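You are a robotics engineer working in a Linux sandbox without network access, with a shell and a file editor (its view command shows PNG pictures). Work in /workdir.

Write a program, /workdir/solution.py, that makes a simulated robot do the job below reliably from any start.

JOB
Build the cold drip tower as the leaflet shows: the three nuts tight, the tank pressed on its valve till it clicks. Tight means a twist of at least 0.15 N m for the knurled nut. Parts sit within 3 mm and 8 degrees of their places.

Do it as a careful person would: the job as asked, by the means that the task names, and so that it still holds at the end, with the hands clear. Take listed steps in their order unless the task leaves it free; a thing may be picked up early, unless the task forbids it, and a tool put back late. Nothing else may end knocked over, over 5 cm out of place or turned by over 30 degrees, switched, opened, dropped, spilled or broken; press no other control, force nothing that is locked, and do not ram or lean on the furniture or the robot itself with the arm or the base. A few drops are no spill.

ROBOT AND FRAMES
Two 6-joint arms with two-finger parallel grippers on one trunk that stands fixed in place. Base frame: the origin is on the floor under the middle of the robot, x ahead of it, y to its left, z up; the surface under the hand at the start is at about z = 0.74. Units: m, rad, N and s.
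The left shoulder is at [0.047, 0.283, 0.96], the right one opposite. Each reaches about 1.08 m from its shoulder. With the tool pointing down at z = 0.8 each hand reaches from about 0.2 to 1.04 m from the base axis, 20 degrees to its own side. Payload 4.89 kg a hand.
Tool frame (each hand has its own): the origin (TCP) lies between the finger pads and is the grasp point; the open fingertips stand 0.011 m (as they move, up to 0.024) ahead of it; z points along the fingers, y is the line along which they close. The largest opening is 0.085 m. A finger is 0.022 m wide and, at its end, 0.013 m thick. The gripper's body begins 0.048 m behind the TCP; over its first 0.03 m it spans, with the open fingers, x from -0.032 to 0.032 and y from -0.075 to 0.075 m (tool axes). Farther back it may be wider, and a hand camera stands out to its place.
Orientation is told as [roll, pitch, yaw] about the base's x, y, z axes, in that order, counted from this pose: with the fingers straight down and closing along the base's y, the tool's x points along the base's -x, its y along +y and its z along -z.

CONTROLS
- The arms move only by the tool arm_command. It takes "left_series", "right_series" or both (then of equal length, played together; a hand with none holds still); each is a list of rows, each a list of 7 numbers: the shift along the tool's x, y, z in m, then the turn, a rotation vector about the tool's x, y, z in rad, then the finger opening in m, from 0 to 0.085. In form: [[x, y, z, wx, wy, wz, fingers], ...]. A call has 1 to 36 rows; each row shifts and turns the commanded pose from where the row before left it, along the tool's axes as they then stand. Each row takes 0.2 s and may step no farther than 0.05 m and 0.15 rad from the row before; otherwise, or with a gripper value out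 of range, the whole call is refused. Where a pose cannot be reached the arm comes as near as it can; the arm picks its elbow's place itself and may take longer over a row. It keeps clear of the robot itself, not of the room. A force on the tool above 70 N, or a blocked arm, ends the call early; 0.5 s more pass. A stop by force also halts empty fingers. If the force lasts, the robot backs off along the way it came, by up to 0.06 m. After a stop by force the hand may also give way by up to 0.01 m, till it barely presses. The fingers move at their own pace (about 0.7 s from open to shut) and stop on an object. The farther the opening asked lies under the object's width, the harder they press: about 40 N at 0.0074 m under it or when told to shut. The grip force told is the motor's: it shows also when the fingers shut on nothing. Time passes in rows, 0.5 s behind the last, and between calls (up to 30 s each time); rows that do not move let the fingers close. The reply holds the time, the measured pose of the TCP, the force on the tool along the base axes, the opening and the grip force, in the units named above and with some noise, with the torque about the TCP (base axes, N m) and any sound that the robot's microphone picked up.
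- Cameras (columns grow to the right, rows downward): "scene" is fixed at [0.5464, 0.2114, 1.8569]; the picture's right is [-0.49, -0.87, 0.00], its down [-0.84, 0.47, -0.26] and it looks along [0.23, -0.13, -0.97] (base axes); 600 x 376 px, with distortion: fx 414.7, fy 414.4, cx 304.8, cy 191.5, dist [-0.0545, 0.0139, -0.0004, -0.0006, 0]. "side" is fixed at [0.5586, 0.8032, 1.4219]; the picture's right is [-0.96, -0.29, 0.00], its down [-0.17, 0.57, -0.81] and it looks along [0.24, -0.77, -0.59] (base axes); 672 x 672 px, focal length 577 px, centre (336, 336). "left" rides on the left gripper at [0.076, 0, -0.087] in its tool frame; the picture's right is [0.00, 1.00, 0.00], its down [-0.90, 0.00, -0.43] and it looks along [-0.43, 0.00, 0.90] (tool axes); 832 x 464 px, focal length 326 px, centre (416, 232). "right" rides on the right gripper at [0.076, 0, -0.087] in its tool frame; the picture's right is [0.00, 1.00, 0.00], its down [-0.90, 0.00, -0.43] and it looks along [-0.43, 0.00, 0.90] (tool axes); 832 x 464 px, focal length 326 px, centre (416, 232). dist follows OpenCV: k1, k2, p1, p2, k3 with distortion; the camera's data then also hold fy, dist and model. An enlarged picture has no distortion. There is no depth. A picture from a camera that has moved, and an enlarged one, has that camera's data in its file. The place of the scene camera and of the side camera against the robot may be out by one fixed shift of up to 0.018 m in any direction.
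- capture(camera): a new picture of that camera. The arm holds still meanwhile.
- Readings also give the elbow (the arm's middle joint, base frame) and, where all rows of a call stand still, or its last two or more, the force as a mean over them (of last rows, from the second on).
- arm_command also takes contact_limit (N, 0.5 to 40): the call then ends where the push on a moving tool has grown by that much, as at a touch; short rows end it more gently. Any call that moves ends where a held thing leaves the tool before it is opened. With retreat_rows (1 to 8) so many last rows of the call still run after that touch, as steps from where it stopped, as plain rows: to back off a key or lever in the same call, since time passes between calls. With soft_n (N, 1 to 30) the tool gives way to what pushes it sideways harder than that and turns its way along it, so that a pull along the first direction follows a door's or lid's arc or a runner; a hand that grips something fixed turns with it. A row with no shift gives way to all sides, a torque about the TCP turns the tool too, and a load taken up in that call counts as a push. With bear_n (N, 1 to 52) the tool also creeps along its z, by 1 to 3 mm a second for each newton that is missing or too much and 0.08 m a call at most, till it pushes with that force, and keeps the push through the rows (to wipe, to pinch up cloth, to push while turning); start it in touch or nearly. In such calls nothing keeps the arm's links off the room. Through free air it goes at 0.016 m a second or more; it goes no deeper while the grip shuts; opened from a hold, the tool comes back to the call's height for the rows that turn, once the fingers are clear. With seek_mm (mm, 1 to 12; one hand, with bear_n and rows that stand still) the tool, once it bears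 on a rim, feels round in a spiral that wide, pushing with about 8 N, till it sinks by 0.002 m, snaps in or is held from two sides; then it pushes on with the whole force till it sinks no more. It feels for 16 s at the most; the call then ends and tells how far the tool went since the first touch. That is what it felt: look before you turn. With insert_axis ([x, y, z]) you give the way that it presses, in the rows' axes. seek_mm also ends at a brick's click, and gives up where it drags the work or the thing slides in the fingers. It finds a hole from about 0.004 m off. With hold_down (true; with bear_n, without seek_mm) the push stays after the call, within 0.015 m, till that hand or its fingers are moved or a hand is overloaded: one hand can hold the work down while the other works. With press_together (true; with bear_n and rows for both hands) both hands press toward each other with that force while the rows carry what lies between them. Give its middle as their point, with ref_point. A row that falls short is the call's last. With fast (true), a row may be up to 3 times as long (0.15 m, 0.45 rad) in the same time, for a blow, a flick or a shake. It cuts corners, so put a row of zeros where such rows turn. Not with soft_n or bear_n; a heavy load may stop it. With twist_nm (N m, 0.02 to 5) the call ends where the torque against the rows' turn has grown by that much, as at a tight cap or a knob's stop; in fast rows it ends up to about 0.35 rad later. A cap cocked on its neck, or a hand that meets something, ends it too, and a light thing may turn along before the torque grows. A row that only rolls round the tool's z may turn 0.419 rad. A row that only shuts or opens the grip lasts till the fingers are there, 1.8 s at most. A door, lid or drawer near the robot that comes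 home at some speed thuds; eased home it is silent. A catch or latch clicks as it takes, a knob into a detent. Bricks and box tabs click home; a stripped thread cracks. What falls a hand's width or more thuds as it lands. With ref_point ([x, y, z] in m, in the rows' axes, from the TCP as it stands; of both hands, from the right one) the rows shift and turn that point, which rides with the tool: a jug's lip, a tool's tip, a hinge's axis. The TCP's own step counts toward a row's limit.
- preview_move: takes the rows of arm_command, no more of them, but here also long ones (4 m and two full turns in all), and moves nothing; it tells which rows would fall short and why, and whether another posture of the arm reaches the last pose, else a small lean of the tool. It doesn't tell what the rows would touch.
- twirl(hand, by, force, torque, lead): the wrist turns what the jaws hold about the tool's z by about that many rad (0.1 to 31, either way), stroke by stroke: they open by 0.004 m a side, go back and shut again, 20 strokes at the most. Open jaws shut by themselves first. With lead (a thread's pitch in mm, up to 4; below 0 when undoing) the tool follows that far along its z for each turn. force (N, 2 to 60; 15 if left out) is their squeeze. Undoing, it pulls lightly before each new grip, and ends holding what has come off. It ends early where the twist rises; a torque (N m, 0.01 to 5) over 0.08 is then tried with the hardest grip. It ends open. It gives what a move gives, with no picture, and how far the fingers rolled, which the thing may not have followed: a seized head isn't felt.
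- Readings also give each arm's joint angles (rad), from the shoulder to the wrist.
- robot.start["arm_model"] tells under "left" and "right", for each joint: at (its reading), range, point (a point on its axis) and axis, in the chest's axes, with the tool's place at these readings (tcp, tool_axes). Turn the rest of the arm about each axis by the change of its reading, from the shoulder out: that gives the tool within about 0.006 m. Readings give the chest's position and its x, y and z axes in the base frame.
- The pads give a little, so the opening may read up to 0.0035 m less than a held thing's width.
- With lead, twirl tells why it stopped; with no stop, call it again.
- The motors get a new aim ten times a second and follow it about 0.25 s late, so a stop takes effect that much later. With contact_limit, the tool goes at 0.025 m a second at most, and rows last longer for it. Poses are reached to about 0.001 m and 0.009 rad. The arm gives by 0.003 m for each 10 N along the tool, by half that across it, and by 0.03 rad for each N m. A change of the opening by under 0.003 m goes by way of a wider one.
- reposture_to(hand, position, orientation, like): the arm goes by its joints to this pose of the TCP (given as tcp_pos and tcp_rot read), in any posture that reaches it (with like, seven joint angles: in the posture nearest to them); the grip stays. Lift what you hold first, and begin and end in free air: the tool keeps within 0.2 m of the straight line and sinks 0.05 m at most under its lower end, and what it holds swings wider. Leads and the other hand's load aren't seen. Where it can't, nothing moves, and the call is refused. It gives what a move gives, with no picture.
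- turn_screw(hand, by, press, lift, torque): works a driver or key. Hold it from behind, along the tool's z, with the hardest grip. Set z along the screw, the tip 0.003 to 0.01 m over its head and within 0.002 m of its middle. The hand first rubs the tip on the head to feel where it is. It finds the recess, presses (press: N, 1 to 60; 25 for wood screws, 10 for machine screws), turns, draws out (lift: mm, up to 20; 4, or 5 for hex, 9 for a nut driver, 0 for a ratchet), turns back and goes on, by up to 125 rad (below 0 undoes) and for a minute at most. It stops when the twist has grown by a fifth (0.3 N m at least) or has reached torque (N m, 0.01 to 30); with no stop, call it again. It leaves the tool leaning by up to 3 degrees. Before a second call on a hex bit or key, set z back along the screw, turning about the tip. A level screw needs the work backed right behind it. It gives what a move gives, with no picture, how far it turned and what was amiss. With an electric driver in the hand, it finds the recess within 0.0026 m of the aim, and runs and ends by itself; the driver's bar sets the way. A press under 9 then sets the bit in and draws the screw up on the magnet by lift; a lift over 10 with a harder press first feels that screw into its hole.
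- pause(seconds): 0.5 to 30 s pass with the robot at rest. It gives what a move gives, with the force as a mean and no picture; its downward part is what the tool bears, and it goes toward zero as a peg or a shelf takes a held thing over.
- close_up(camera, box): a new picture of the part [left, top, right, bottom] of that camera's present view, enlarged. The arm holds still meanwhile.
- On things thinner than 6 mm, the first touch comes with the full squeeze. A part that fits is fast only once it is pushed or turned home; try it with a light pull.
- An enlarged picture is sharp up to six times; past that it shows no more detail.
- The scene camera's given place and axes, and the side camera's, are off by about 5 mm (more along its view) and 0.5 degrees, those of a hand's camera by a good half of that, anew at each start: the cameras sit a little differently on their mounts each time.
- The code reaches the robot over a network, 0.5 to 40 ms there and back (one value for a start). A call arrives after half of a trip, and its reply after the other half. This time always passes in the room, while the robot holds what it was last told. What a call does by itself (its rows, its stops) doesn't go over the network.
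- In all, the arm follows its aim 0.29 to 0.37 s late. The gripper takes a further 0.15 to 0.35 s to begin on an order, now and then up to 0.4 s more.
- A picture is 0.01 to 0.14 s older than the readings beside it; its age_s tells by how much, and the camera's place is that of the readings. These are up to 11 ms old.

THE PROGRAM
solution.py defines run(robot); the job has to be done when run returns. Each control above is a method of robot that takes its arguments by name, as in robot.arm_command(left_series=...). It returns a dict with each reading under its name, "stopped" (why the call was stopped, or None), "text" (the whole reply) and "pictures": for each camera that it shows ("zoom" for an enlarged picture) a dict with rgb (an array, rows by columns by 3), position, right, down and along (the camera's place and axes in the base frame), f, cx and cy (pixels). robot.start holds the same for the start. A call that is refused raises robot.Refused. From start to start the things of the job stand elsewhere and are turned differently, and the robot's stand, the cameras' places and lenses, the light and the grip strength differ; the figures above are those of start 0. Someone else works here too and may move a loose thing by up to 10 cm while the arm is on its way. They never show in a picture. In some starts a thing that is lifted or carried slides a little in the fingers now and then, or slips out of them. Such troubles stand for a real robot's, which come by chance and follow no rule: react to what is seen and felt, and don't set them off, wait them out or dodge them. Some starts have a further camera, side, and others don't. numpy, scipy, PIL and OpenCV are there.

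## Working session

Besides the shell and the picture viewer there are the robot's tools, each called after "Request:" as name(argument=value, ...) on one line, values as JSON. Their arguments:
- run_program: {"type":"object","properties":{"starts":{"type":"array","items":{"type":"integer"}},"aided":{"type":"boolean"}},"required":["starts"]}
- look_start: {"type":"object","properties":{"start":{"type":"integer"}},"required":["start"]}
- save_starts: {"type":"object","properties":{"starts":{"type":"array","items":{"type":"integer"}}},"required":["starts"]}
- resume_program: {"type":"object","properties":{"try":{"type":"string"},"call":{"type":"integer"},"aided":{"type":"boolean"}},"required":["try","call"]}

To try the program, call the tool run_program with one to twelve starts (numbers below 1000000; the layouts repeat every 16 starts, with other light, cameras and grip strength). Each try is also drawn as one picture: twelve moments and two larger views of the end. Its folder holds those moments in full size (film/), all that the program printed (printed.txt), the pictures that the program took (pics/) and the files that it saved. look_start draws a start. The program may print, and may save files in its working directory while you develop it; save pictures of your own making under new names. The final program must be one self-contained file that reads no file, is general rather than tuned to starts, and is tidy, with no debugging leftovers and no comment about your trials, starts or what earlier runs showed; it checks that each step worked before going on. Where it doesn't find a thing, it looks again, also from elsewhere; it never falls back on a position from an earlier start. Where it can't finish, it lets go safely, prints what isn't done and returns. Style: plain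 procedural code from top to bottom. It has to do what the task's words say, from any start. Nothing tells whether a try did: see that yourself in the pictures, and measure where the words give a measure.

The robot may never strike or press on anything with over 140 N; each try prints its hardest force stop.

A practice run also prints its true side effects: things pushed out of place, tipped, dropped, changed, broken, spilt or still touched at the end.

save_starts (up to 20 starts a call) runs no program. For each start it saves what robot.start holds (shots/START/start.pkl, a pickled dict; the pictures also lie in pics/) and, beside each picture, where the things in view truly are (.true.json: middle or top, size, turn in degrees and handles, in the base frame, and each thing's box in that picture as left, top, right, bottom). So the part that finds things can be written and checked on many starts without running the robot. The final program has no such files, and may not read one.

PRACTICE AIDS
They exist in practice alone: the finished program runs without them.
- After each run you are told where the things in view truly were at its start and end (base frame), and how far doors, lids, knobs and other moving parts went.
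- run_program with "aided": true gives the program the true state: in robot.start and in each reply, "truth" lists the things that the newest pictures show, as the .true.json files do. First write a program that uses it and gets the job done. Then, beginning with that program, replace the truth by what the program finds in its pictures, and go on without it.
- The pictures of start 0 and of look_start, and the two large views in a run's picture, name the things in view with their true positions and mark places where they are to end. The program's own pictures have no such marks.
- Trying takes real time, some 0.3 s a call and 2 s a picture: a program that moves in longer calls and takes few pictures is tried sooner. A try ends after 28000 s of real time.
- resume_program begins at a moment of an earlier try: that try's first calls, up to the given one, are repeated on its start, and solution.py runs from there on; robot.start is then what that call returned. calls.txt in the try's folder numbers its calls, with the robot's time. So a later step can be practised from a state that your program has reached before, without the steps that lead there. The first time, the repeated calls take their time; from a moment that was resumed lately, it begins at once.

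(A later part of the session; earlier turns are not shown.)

```bash
cd /workdir; f() { grep -v STATE runs/$1/log.txt | awk -v a=$2 -v b=$3 '$1>=a && $1<=b' | sed 's/ True / /; s/-0\.0\b/0.0/g' | cut -c1-150; }; f 037_start259 632 850 | grep -v "meas.*off \[[-0-9.]* [-0-9.]* 1[56]" ; echo; f 037_start262 500 953 | grep -v "meas"; diff <(sed -n '/^def put_in/,/^def move/p' runs/037_start259/solution.py) <(sed -n '/^def put_in/,/^def move/p' solution.py)
```

```text
 638   lower [0.1 0.1 12.8] from [0.2 0.2 16.1] F [0.2, -0.7, 1.6] stop
 639   meas35 H99 d96 d96 moved [0.2 0.0 -0.4] seat moved [-0.1 0.0 -0.3] off [0.0 -0.5 19.4] y0.0 l0.5 
 653   lower [-0.1 -0.2 13.1] from [0.0 -0.1 15.8] F [-0.4, 0.3, 1.0] stop
 654   meas37 H98 d96 d96 moved [0.1 0.2 -0.3] seat moved [-0.1 0.2 0.1] off [0.2 -0.1 19.5] y-0.3 l0.2 
 665   lower [0.1 -0.1 12.9] from [-0.2 -0.1 16.6] F [-0.6, 0.3, 2.1] stop
 667   meas39 H100 d95 d98 moved [0.1 -0.3 -0.3] seat moved [0.0 -0.1 0.0] off [0.0 -0.2 19.5] y0.9 l0.1 
 676   lower [-0.1 0.1 12.3] from [-0.4 0.0 16.2] F [-0.9, 0.6, 1.2] stop
 678   meas41 H100 d98 d93 moved [-0.1 -0.1 -0.1] seat moved [-0.1 0.1 -0.1] off [-0.2 -0.7 19.9] y-0.6 l0.3 
 688   lower [0.2 -0.1 11.8] from [0.3 -0.1 15.7] F [-0.3, -0.7, 1.2] stop
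 690   meas43 H99 d95 d94 moved [-0.1 0.2 -0.1] seat moved [-0.3 0.4 0.3] off [-0.1 -0.5 18.9] y0.2 l0.3 
 692   meas44 H96 d94 d90 moved [-0.3 -0.1 0.1] seat moved [0.2 0.0 0.0] off [-2.1 -2.0 18.0] y1.9 l0.1 
 693     ! right ['right hand out of reach, approached as far as the arm can: row 1 (row 1: joint 3 at its end (1 is at the shoulder); short by 0.005 
 697   lower [-1.9 -1.9 13.5] from [-2.0 -2.0 18.2] F [0.3, 0.6, 2.0] stop
 698   meas45 H97 d94 d93 moved [0.1 0.0 -0.4] seat moved [-0.1 -0.1 -0.2] off [-1.9 -2.0 19.6] y2.0 l0.3 
 698   => False pale leg [825.7 67.0 889.5] y91.2 l0.3 seat [-1.9 -2.0 19.6]
 698 == MOVE pale leg [825.7 67.0 889.5] y91.2 l0.3 to [724.0 -280.0 745.0] y91.2 l0.0
 716   lower [-0.4 0.3 -0.3] from [-0.6 0.1 2.4] F [-0.1, 0.8, 0.7] stop
 720   meas47 p98 moved [-0.2 0.7 -0.2] seat moved [0.0 0.0 0.0] off [-0.2 0.7 -0.2] y0.0 l0.1 
 720   => pale leg [723.8 -279.3 744.8] y136.4 l0.1 seat [-0.2 0.7 -0.2]
 720 == MOVE pale leg [723.8 -279.3 744.8] y136.4 l0.1 to [827.6 69.1 869.8] y89.2 l0.0
 722   hover p98 p98 d [-0.3 -0.2 0.0] l0.1 
 734   pick right tilt 15 w20  gap 0.0197 37.0
 742   meas48 H97 d92 d91 moved [-0.2 -0.3 0.1] seat moved [1.1 -0.4 0.3] off [-2.1 0.2 28.8] y-0.2 l0.3 
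 755   lower [0.2 0.7 12.0] from [0.2 0.1 16.6] F [0.0, -0.2, 1.9] stop
 756   meas50 H99 d93 d92 moved [0.0 0.3 0.0] seat moved [-0.2 0.4 0.0] off [0.3 -1.0 19.7] y-0.4 l0.2 
 768   lower [-0.3 -0.3 11.5] from [0.5 -0.1 16.4] F [0.1, -1.0, 0.9] stop
 769   meas52 H98 d88 d93 moved [-0.3 0.4 0.3] seat moved [-0.3 0.3 0.2] off [-0.3 -0.2 19.5] y0.1 l0.4 
 779   lower [0.0 0.1 12.3] from [-0.1 -0.1 15.9] F [0.2, -0.4, 0.7] stop
 780   meas54 H98 d93 d88 moved [-0.2 0.1 -0.1] seat moved [-0.1 0.2 -0.2] off [0.0 -0.1 20.3] y-0.3 l0.1 
 789   lower [0.2 -0.5 12.8] from [-0.2 -0.3 16.3] F [-1.0, -0.6, 2.0] stop
 790   meas56 H98 d85 d88 moved [0.2 0.1 0.0] seat moved [0.3 0.0 0.0] off [0.9 0.8 19.3] y0.8 l0.2 
 806   lower [0.1 0.0 13.2] from [-0.4 0.5 16.1] F [0.3, 0.1, 1.1] stop
 807   meas58 H99 d91 d97 moved [0.0 0.2 0.0] seat moved [0.1 0.0 0.1] off [-0.5 -0.1 19.1] y0.0 l0.2 
 822   lower [0.0 -0.1 12.3] from [-0.1 -0.1 16.7] F [-1.1, 0.8, 0.3] stop
 823   meas60 H96 d93 d94 moved [0.0 0.1 0.2] seat moved [-0.1 0.0 -0.2] off [0.0 -0.1 20.0] y-0.3 l0.3 
 841   lower [-0.2 0.4 11.7] from [-0.3 0.1 15.9] F [-0.6, -0.4, -0.7] stop
 842   meas62 H94 d90 d93 moved [0.4 -0.3 0.1] seat moved [0.0 -0.1 0.0] off [-1.1 -0.7 19.4] y-0.1 l0.5 
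 844   meas63 H94 d94 d93 moved [-0.2 0.1 0.4] seat moved [0.4 -0.4 -0.1] off [-5.3 -2.8 18.4] y7.6 l1.1 
 846     ! right ['right hand out of reach, approached as far as the arm can: row 1 (row 1: joint 3 at its end (1 is at the shoulder); short by 0.005 
 849   lower [-5.4 -3.3 14.1] from [-5.3 -2.9 18.3] F [-0.4, 0.2, 2.5] stop
 850   meas64 H92 d92 d87 moved [0.1 -0.1 -0.7] seat moved [0.9 -0.9 -0.4] off [-6.6 -2.4 19.1] y7.5 l1.1 
 850   => False pale leg [822.7 65.7 888.6] y-171.0 l1.1 seat [-6.6 -2.4 19.1]
 850 == MOVE pale leg [822.7 65.7 888.6] y-171.0 l1.1 to [724.0 -280.0 745.0] y-171.0 l0.0

 502   hover p96 p96 d [-0.7 -0.9 0.0] l0.0 
 514   pick right tilt 15 w20  gap 0.0198 34.5
 538   lower [0.4 -0.2 12.2] from [0.4 0.4 16.6] F [-0.7, -0.3, 0.6] stop
 551   lower [1.0 -0.4 11.9] from [-0.1 -0.3 16.4] F [-0.5, -0.2, 0.2] stop
 561   lower [0.3 -0.1 11.7] from [0.0 0.2 16.2] F [-0.3, -0.5, 1.2] stop
 576   lower [0.5 0.2 12.6] from [0.3 0.1 16.3] F [-0.1, -0.5, 1.0] stop
 591   lower [0.5 -0.1 13.2] from [0.4 -0.1 15.9] F [-0.1, -0.6, -0.2] stop
 610   lower [-0.6 0.3 12.9] from [0.4 -0.3 16.0] F [0.0, -0.9, 1.5] stop
 627   lower [0.0 0.1 12.8] from [0.1 0.3 16.1] F [0.3, -0.5, 1.2] stop
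 632     ! right ['right hand out of reach, approached as far as the arm can: row 1 (row 1: joint 3 at its end (1 is at the shoulder); short by 0.005 
 635   lower [-0.6 -1.5 13.3] from [-1.2 -2.2 18.3] F [-0.5, -0.3, 2.1] stop
 636   => False pale leg [760.5 143.6 890.0] y91.6 l0.5 seat [-1.6 -1.6 19.7]
 636 == MOVE pale leg [760.5 143.6 890.0] y91.6 l0.5 to [724.0 -112.0 740.0] y91.6 l0.0
 652   lower [-0.4 0.2 -0.5] from [0.0 -0.4 2.2] F [-0.4, 0.3, 0.8] stop
 656   => pale leg [723.6 -111.8 739.0] y151.5 l0.1 seat [-0.4 0.2 -1.0]
 656 == MOVE pale leg [723.6 -111.8 739.0] y151.5 l0.1 to [762.1 145.1 870.3] y88.7 l0.0
 662   hover p98 p99 d [-0.1 0.4 0.0] l0.0 
 675   pick left tilt 0 w20  gap 0.0194 33.9
 696   lower [0.1 -0.3 12.0] from [0.0 -0.3 16.1] F [0.4, -0.3, 0.9] stop
 706   lower [0.4 0.1 12.4] from [0.3 -0.1 16.4] F [-0.3, 0.1, 0.4] stop
 718   lower [0.5 0.2 11.9] from [-0.3 0.2 16.3] F [0.7, -0.2, 1.0] stop
 729   lower [0.0 0.5 12.7] from [-0.2 -0.2 16.8] F [1.3, 0.9, 0.7] stop
 743   lower [0.3 0.1 12.6] from [0.2 0.3 16.0] F [0.0, -0.2, 1.9] stop
 758   lower [0.4 0.2 13.1] from [-0.2 0.5 16.2] F [-0.1, 0.2, 0.9] stop
 771   lower [0.3 -0.1 12.2] from [0.0 -0.3 17.3] F [-0.7, 1.4, 0.9] stop
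 781   lower [0.3 -0.1 12.5] from [0.0 0.3 16.8] F [-0.4, 0.5, 1.6] stop
 782   => False pale leg [764.1 143.0 889.2] y179.4 l0.3 seat [0.1 -0.2 19.4]
 782 == MOVE pale leg [764.1 143.0 889.2] y179.4 l0.3 to [724.0 -112.0 740.0] y179.4 l0.0
 799   lower [-0.3 -0.2 0.5] from [-0.2 -0.1 2.3] F [-0.7, -0.7, 0.7] stop
 803   => pale leg [724.0 -111.8 740.5] y-120.8 l0.1 seat [0.0 0.2 0.5]
 803 == MOVE pale leg [724.0 -111.8 740.5] y-120.8 l0.1 to [763.9 143.2 869.8] y89.3 l0.0
 805   hover p99 p99 d [-0.3 -0.2 0.0] l0.0 
 815   pick left tilt 0 w20  gap 0.0197 34.5
 836   lower [0.0 0.2 11.4] from [0.4 0.0 16.2] F [-1.5, 0.1, 1.7] stop
 845   lower [0.4 0.3 12.5] from [-0.2 0.3 16.6] F [0.0, 0.1, 1.8] stop
 860   lower [0.1 0.1 12.3] from [-0.6 -0.1 16.9] F [-0.3, -0.7, 0.9] stop
 872   lower [0.7 0.3 12.7] from [0.3 0.3 16.7] F [-0.9, 0.2, 0.7] stop
 886   lower [0.3 0.3 12.8] from [0.5 -0.1 16.1] F [-0.4, 0.0, 1.4] stop
 898   lower [0.8 -0.4 13.5] from [-0.3 0.4 17.0] F [0.1, 0.1, 2.0] stop
 916   lower [0.0 0.2 12.5] from [-0.1 0.7 16.0] F [-1.3, 0.2, 0.8] stop
 931   lower [0.4 0.7 11.3] from [-0.5 0.2 16.4] F [-0.8, 0.8, 1.8] stop
 932   => False pale leg [764.0 142.9 890.2] y-90.0 l0.3 seat [-0.1 -0.2 20.3]
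 932 == MOVE pale leg [764.0 142.9 890.2] y-90.0 l0.3 to [724.0 -112.0 740.0] y-90.0 l0.0
 949   lower [-0.3 0.0 0.5] from [-0.3 0.3 2.8] F [-0.4, -0.7, 0.8] stop
 953   => pale leg [723.6 -111.8 740.4] y-29.9 l0.1 seat [-0.4 0.2 0.4]
 953 == MOVE pale leg [723.6 -111.8 740.4] y-29.9 l0.1 to [764.1 143.1 869.9] y89.5 l0.0
```

```bash
cd /workdir; ls dev | head -100; wc -l dev/p*.py; cat dev/mk.sh
```

```text
cal.pkl
cal.py
cal2.pkl
cfg.py
dbg.py
e1.py
e10.py
e11.py
e12.py
e13.py
e14.py
e2.py
e3.py
e4.py
e5.py
e6.py
e7.py
e8.py
e9.py
ed.py
lg.sh
lib0.py
lib1.py
lib2.py
meas.py
meas2.py
mk.sh
mont.py
p0_head.py
p1_shapes.py
p2_fit.py
p3_arm.py
p4_look.py
p4b_find.py
p5_grasp.py
p6_survey.py
p7_handle.py
p8_steps.py
rs0.py
rs1.py
showlog.sh
sl.sh
t1.py
t10.py
t11.py
t12.py
t13.py
t14.py
t15.py
t16.py
t17.py
t18.py
t19.py
t2.py
t20.py
t21.py
t22.py
t23.py
t24.py
t25.py
t26.py
t27.py
t28.py
t29.py
t3.py
t30.py
t31.py
t32.py
t33.py
t34.py
t35.py
t36.py
t37.py
t38.py
t39.py
t4.py
t40.py
t41.py
t42.py
t43.py
t44.py
t45.py
t46.py
t47.py
t48.py
t49.py
t5.py
t50.py
t51.py
t52.py
t53.py
t54.py
t55.py
t56.py
t57.py
t58.py
t6.py
t7.py
t8.py
t9.py
   64 dev/p0_head.py
  123 dev/p1_shapes.py
  162 dev/p2_fit.py
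  304 dev/p3_arm.py
   80 dev/p4_look.py
  168 dev/p4b_find.py
  160 dev/p5_grasp.py
  178 dev/p6_survey.py
  348 dev/p7_handle.py
  170 dev/p8_steps.py
 1757 total
#!/bin/bash
cd /workdir; cat dev/p[0-8]*_*.py "$@" > solution.py; python3 -c "compile(open('solution.py').read(),'s','exec')"
```

```bash
cd /workdir/dev; cat p0_head.py p1_shapes.py p2_fit.py
```

```text
"""Builds the cold drip tower in the order of its leaflet, with both arms and both hand cameras."""
import re
from types import SimpleNamespace

import cv2
import numpy as np
from scipy import ndimage
from scipy.spatial.distance import cdist
from scipy.spatial.transform import Rotation

MM = 0.001
EYE = np.eye(3)
UP = EYE[2]
TABLE, TABLE_FRONT = 0.74, 0.6
SIDE = {'left': 1, 'right': -1}
OTHER = {'left': 'right', 'right': 'left'}


# ---------------------------------------------------------------- poses: (position, rotation matrix)

def turn(vector):
    return Rotation.from_rotvec(vector).as_matrix()


def turn_of(matrix):
    return Rotation.from_matrix(matrix).as_rotvec()


def unit(v):
    return v / np.maximum(np.linalg.norm(v, axis=-1, keepdims=True), 1e-12)


def upright(x, y, z, yaw=0.0):
    return np.array([x, y, z], float), turn(UP * yaw)


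def chain(a, b):
    return a[0] + a[1] @ b[0], a[1] @ b[1]


def inverse(a):
    return -a[1].T @ a[0], a[1].T


def shifted(pose, by):
    return pose[0] + by, pose[1]


def placed(pose, points):
    return np.asarray(points) @ pose[1].T + pose[0]


def yaw_of(pose):
    return np.arctan2(pose[1][1, 0], pose[1][0, 0])


def lean_of(pose):
    return np.arccos(np.clip(pose[1][2, 2], -1, 1))


def wrap(angle, period=2 * np.pi):
    return (angle + period / 2) % period - period / 2


# ---------------------------------------------------------------- the parts, as stacks of prisms (sizes in mm)

SOLID, HOLE = 0, 1


def slab(half_x, half_y, corner, z0, z1, at=(0, 0), kind=SOLID):
    return (kind,) + tuple(v * MM for v in (at[0], at[1], half_x, half_y, corner, z0, z1))


def disc(radius, z0, z1, at=(0, 0), kind=SOLID):
    return slab(radius, radius, radius, z0, z1, at, kind)


POSTS = [(0, 56.1), (-52.2, -20), (52.2, -20)]
SHAPES = {
    'base': [slab(75, 67.5, 14, 2, 20, (0, 15.5)), disc(35.1, 20, 26.2), disc(30.9, 20, 26.2, kind=HOLE)]
    + [slab(4.9, 4.9, 0.3, 20, 32.6, at) for at in POSTS] + [slab(3.5, 3.5, 0.3, 34, 34, at) for at in POSTS],
    'carafe': [disc(29, 1.2, 76), disc(29.1, 52, 68), disc(26, 4, 76, kind=HOLE)],
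    'dark leg': [disc(10, 0, 100), slab(5, 5, 0.3, 100, 122.6), slab(3.7, 3.7, 0.3, 124, 124)],
    'dark deck': [slab(69, 56, 11, 0, 10, (0, 17.1)), disc(23.55, 0, 10, kind=HOLE)]
    + [slab(5.5, 5.5, 0.2, 0, 10, at, HOLE) for at in POSTS],
    'cup': [disc(22.9, 0.5, 66), disc(28, 24.3, 29.3), disc(20.2, 4, 66, kind=HOLE)],
    'sieve': [disc(18.8, 0, 3.1), disc(2, 3.1, 41.7), disc(6, 41.7, 53.5)],
    'plate': [disc(18.8, 0, 5.6), disc(24.6, 5.6, 8.4), disc(6.9, 8.4, 22.2)],
    'pale leg': [disc(10, 0, 85), disc(2.9, 85, 105.5), disc(2, 107, 107)],
    'pale deck': [slab(69, 56, 11, 0, 10, (0, 17.1)), disc(8.3, 0, 10, kind=HOLE)]
    + [disc(3.8, 0, 10, at, HOLE) for at in POSTS],
    'nut': [disc(8.3, 0, 5.8), disc(12, 5.8, 16), disc(3.6, 16, 16, kind=HOLE)],
    'valve': [disc(2, 0, 0), disc(7.7, 5, 20.4), disc(15.9, 20.4, 31.8), disc(6.9, 31.8, 41.4)],
    'tank': [disc(19, 0, 14), disc(29, 14, 78.5), disc(26, 17, 78.5, kind=HOLE)],
    'lid': [disc(24, 0, 5.8), disc(29.7, 5.8, 8.7), disc(6.9, 8.7, 22.5)],
}
FLOORS = ('base', 'dark deck', 'pale deck')
ANGULAR = FLOORS + ('dark leg',)


def prism_distance(prism, points):
    """Signed distance from points to one prism, in the frame of its part."""
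    _, x, y, half_x, half_y, corner, z0, z1 = prism
    dx = np.abs(points[..., 0] - x) - (half_x - corner)
    dy = np.abs(points[..., 1] - y) - (half_y - corner)
    side = np.hypot(np.maximum(dx, 0), np.maximum(dy, 0)) + np.minimum(np.maximum(dx, dy), 0) - corner
    end = np.maximum(z0 - points[..., 2], points[..., 2] - z1)
    return np.hypot(np.maximum(side, 0), np.maximum(end, 0)) + np.minimum(np.maximum(side, end), 0)


def perimeter(prism):
    _, x, y, half_x, half_y, corner, _, _ = prism
    angle = (np.arange(97) + 0.5) * np.pi / 48
    way = np.stack([np.cos(angle), np.sin(angle)], 1)
    return np.sign(way) * [half_x - corner, half_y - corner] + corner * way + [x, y]


def outline(prism):
    """Evenly spaced points round a prism, and the tangents there."""
    line = perimeter(prism)
    along = np.concatenate([[0], np.cumsum(np.linalg.norm(np.diff(line, axis=0), axis=1))])
    count = int(along[-1] / np.clip(along[-1] / 60, 1.5 * MM, 4 * MM))
    at = (np.arange(count) + 0.5) * along[-1] / count
    ahead, behind = (np.stack([np.interp(at + step, along, line[:, k]) for k in (0, 1)], 1) for step in (0.3 * MM, -0.3 * MM))
    return (ahead + behind) / 2, unit(ahead - behind)


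def model_edges(shape, eye):
    """Points and tangents on the rims of a shape and on its side outlines as seen from the eye."""
    points, tangents = [], []
    for prism in shape:
        kind, x, y, _, _, _, z0, z1 = prism
        rim, way = outline(prism)
        for z in {z0, z1}:
            points.append(np.column_stack([rim, np.full(len(rim), z)]))
            tangents.append(np.column_stack([way, np.zeros(len(rim))]))
        if kind != HOLE and z1 - z0 > 3 * MM and prism_distance(prism, np.array([eye[0], eye[1], z0 + MM])) > 5 * MM:
            line = perimeter(prism)
            bearing = wrap(np.arctan2(line[:, 1] - eye[1], line[:, 0] - eye[0]) - np.arctan2(y - eye[1], x - eye[0]))
            heights = np.arange(z0 + MM, z1 - 0.5 * MM, np.clip((z1 - z0) / 12, MM, 3 * MM))
            for corner in line[[bearing.argmin(), bearing.argmax()]]:
                points.append(np.column_stack([np.tile(corner, (len(heights), 1)), heights]))
                tangents.append(np.tile(UP, (len(heights), 1)))
    return np.vstack(points), np.vstack(tangents)


def bounds(shape):
    """A box round a shape."""
    return (SOLID, 0, 0, max(abs(p[1]) + p[3] for p in shape), max(abs(p[2]) + p[4] for p in shape), 0,
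            min(p[6] for p in shape), max(p[7] for p in shape))


def middle_of(thing):
    return UP * bounds(thing.shape)[7] / 2


def resting(thing, lean, yaw):
    """The pose of a part that rests with this lean on a floor through the origin."""
    height = max(prism[3] * np.sin(lean) - z * np.cos(lean) for prism in thing.shape for z in prism[6:])
    return UP * height, turn(UP * yaw) @ turn([0, lean, 0])


def box_crossing(prism, points, rays):
    """At what shares of their lengths the rays from the points enter and leave the box round a prism."""
    _, x, y, half_x, half_y, _, z0, z1 = prism
    ends = (np.array([[[x - half_x, y - half_y, z0]], [[x + half_x, y + half_y, z1]]]) - points) / (rays + 1e-12)
    return np.maximum(ends.min(0).max(1), 0.003), np.minimum(ends.max(0).min(1), 1)


def hidden(points, eye, shape, pose):
    """Which of the points the shape hides from the eye."""
    points, eye = placed(inverse(pose), points), placed(inverse(pose), eye)
    rays, result = eye - points, np.zeros(len(points), bool)
    if np.less(*box_crossing(bounds(shape), points, rays)).any():
        for k, prism in enumerate(shape):
            enter, leave = box_crossing(prism, points, rays)
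            through = (enter < leave) & ~result
            if prism[0] == SOLID and through.any():
                samples = points[through, None] + rays[through, None] * np.linspace(enter[through], leave[through], 12).T[..., None]
                inside = prism_distance(prism, samples) < -0.1 * MM
                for hole in shape[k:]:
                    if hole[0] == HOLE:
                        inside &= prism_distance(hole, samples) > 0.1 * MM
                result[through] = inside.any(1)
    return result


# ---------------------------------------------------------------- fitting a shape to the edges in pictures

PROFILE = np.linspace(-1, 1, 61)


def on_mount(pose, error):
    """A camera's pose, corrected for how it sits on its mount."""
    return chain(pose, (error[:3], turn(error[3:])))


def project(picture, points):
    local = placed(inverse(picture['camera']), points)
    pixels = local[..., :2] / np.maximum(local[..., 2:], 1e-3) * picture['f'] + [picture['cx'] - 0.5, picture['cy'] - 0.5]
    return pixels.astype(np.float32)


def in_view(picture, points, blockers):
    height, width = picture['image'].shape[:2]
    pixels = project(picture, points)
    seen = ((pixels > 4) & (pixels < [width - 5, height - 5])).all(1)
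    for shape, pose in blockers:
        if seen.any():
            seen[seen] = ~hidden(points[seen], picture['camera'][0], shape, pose)
    return seen


def sample(image, pixels):
    return cv2.remap(image, pixels[..., 0], pixels[..., 1], cv2.INTER_LINEAR, borderMode=cv2.BORDER_REPLICATE)


def visible_edges(picture, shape, pose, others):
    """The shape's edge points that this picture shows, with their tangents, in the shape's frame."""
    eye = picture['camera'][0]
    points, tangents = model_edges(shape, placed(inverse(pose), eye))
    seen = in_view(picture, placed(pose, points), [(shape, pose)] + list(others) + picture['hands'])
    seen &= np.linalg.norm(np.cross(unit(placed(pose, points) - eye), tangents @ pose[1].T), axis=1) > 0.2
    return points[seen], tangents[seen]


def edge_profiles(picture, edges, pose, span):
    """For each edge point: its place, its normal across the view, and the edge strength along that normal."""
    points, tangents = placed(pose, edges[0]), edges[1] @ pose[1].T
    rays = points - picture['camera'][0]
    normals = unit(np.cross(rays, tangents))
    pixel = np.linalg.norm(rays, axis=1).mean() / picture['f']
    centre = project(picture, points)
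    across = (project(picture, points + normals * MM) - centre)[:, None] / MM
    along = unit(project(picture, points + tangents * MM) - centre)[:, None]
    line = centre[:, None] + across * (PROFILE * span).astype(np.float32)[:, None]
    half = across * np.float32(max(0.8 * pixel, span / 40))
    stride = np.float32(np.clip(0.5 * MM / pixel, 0.8, 2))
    one, two = (sum(sample(picture['image'], line + sign * half + along * (k * stride)) for k in (-1, 0, 1)) / 3 + 10
                for sign in (1, -1))
    change = (one - two) / ndimage.uniform_filter1d(one + two, 1 + 2 * int(200 * pixel / span), axis=1)
    grey = change.mean(2)
    strength = np.sqrt(grey ** 2 + 4 * ((change - grey[..., None]) ** 2).sum(2))
    return points, normals, strength / (strength + 0.06)


def edge_offsets(strength, span, width):
    """The offset of the best edge near each model point, and how much it counts."""
    peak = (strength[:, 1:-1] >= strength[:, :-2]) & (strength[:, 1:-1] > strength[:, 2:])
    worth = peak * np.maximum(strength[:, 1:-1] - 0.2, 0) * np.exp(-0.5 * (PROFILE[1:-1] * span / width) ** 2)
    best, rows = worth.argmax(1) + 1, np.arange(len(strength))
    before, at, after = (strength[rows, best + k] for k in (-1, 0, 1))
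    part = np.clip(0.5 * (before - after) / np.minimum(before - 2 * at + after, -1e-6), -1, 1)
    return (PROFILE[best] + part * (PROFILE[1] - PROFILE[0])) * span, worth.max(1)


def pixel_size(picture, point):
    return np.linalg.norm(point - picture['camera'][0]) / picture['f']


def fit(pictures, shape, pose, spread, others=(), axes=EYE, pivot=None):
    """Moves a shape onto its edges in the pictures.

    spread gives how far it may be off: three shifts and three turns along the given axes, the turns about the pivot.
    The result holds the pose, the share of the edge points that found an edge (quality), and the edges found (marks).
    """
    random = np.random.default_rng(0)
    pivot = pose[0] if pivot is None else pivot
    spread = np.asarray(spread, float)
    basis = (np.kron(np.eye(2), axes) * spread)[:, spread > 0]
    state = np.zeros(basis.shape[1])

    def moved():
        step = basis @ state
        return pivot + step[:3] + turn(step[3:]) @ (pose[0] - pivot), turn(step[3:]) @ pose[1]

    def measure(span):
        parts = [edge_profiles(picture, edges, moved(), span) for picture, edges in views]
        points, normals, strength = (np.concatenate(column) for column in zip(*parts))
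        return points, normals, np.hstack([normals, np.cross(points - pivot - basis[:3] @ state, normals)]) @ basis, strength

    def find_views():
        found = [(picture, visible_edges(picture, shape, moved(), others)) for picture in pictures]
        return [view for view in found if len(view[1][0]) > 8]

    views = find_views()
    if not views:
        return SimpleNamespace(pose=pose, quality=0.0, marks=[])
    fine = max(1.5 * np.mean([pixel_size(picture, pose[0]) for picture, _ in views]), 0.3 * MM)
    doubt, scale = np.percentile(np.linalg.norm(measure(fine)[2], axis=1), 90), 1.0
    while doubt * scale > 0.7 * fine:
        span = 2.5 * doubt * scale + 2 * fine
        _, _, slopes, strength = measure(span)
        strength = strength - ndimage.uniform_filter1d(strength, 21, axis=1)
        rows = np.arange(0, len(slopes), 1 + len(slopes) // 500)[:, None]
        slopes = (slopes[rows[:, 0]] * 30 / span).astype(np.float32)
        trials = random.normal(size=(500 * min(len(state) - 1, 3) + 300, len(state))) * scale
        trials[0] = 0
        for blur in (2.5, 1.8, 1.2, 0.8):
            smooth = ndimage.gaussian_filter1d(strength, blur, axis=1)
            index = np.clip((slopes @ trials.T.astype(np.float32) + 30.5).astype(np.int32), 0, 60)
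            score = smooth[rows, index].mean(0) - 0.002 * ((state + trials) ** 2).sum(1)
            elite = trials[np.argsort(-score)[:20]]
            trials = np.vstack([elite, np.repeat(elite, 15, 0) + random.normal(size=(300, len(state))) * scale * blur / 10])
        state = state + elite[0]
        scale *= 0.35
    views = find_views() or views
    for width in (1.5 * fine, fine, 0.7 * fine, 0.7 * fine):
        points, normals, slopes, strength = measure(3 * fine)
        offsets, weights = edge_offsets(strength, 3 * fine, width)
        weighted = slopes.T * weights / fine ** 2
        state = state + np.linalg.solve(weighted @ slopes + np.eye(len(state)), weighted @ offsets - state)
    marks, first = [], 0
    for picture, (own_points, tangents) in views:
        part, camera = slice(first, first + len(tangents)), inverse(picture['camera'])
        planes = unit(np.cross(placed(camera, points[part] + normals[part] * offsets[part, None]), tangents @ (camera[1] @ moved()[1]).T))
        marks.append((picture, own_points, planes, weights[part]))
        first += len(tangents)
    return SimpleNamespace(pose=moved(), quality=((weights > 0.05) & (np.abs(offsets) < 0.7 * fine)).mean(), marks=marks)


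def adjust(fits, spreads, mount_spread):
    """Makes the fits of several things agree in all pictures, by small moves of the things and of both cameras' mounts.

    The fits get their new poses. Returns each mount's correction.
    """
    spread = np.concatenate([mount_spread, mount_spread] + list(spreads)) + 1e-7
    state = np.zeros(len(spread))
    for loose in (30, 10, 4, 2, 1, 1):
        matrix, vector = np.diag(spread ** -2.0), -state / spread ** 2
        for k, found in enumerate(fits):
            step = state[12 + 6 * k:18 + 6 * k]
            for picture, own_points, planes, weights in found.marks:
                first = 6 * (picture['hand'] == 'right')
                camera = on_mount(picture['camera'], state[first:first + 6])
                arms = own_points @ (turn(step[3:]) @ found.pose[1]).T
                local, normals = placed(inverse(camera), arms + found.pose[0] + step[:3]), planes @ camera[1].T
                slopes = np.hstack([-planes, -np.cross(local, planes), normals, np.cross(arms, normals)])
                errors, pixel = (local * planes).sum(1), pixel_size(picture, found.pose[0])
                trust = weights / (1 + (errors / (loose * pixel)) ** 2) / (1 + weights.sum() / 30) / (pixel ** 2 / 4 + (0.15 * MM) ** 2)
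                index = np.r_[first:first + 6, 12 + 6 * k:18 + 6 * k]
                matrix[np.ix_(index, index)] += slopes.T * trust @ slopes
                vector[index] -= slopes.T @ (trust * errors)
        state += np.linalg.solve(matrix, vector)
    for found, step in zip(fits, state[12:].reshape(-1, 6)):
        found.pose = found.pose[0] + step[:3], turn(step[3:]) @ found.pose[1]
    return {'left': state[:6], 'right': state[6:12]}
```

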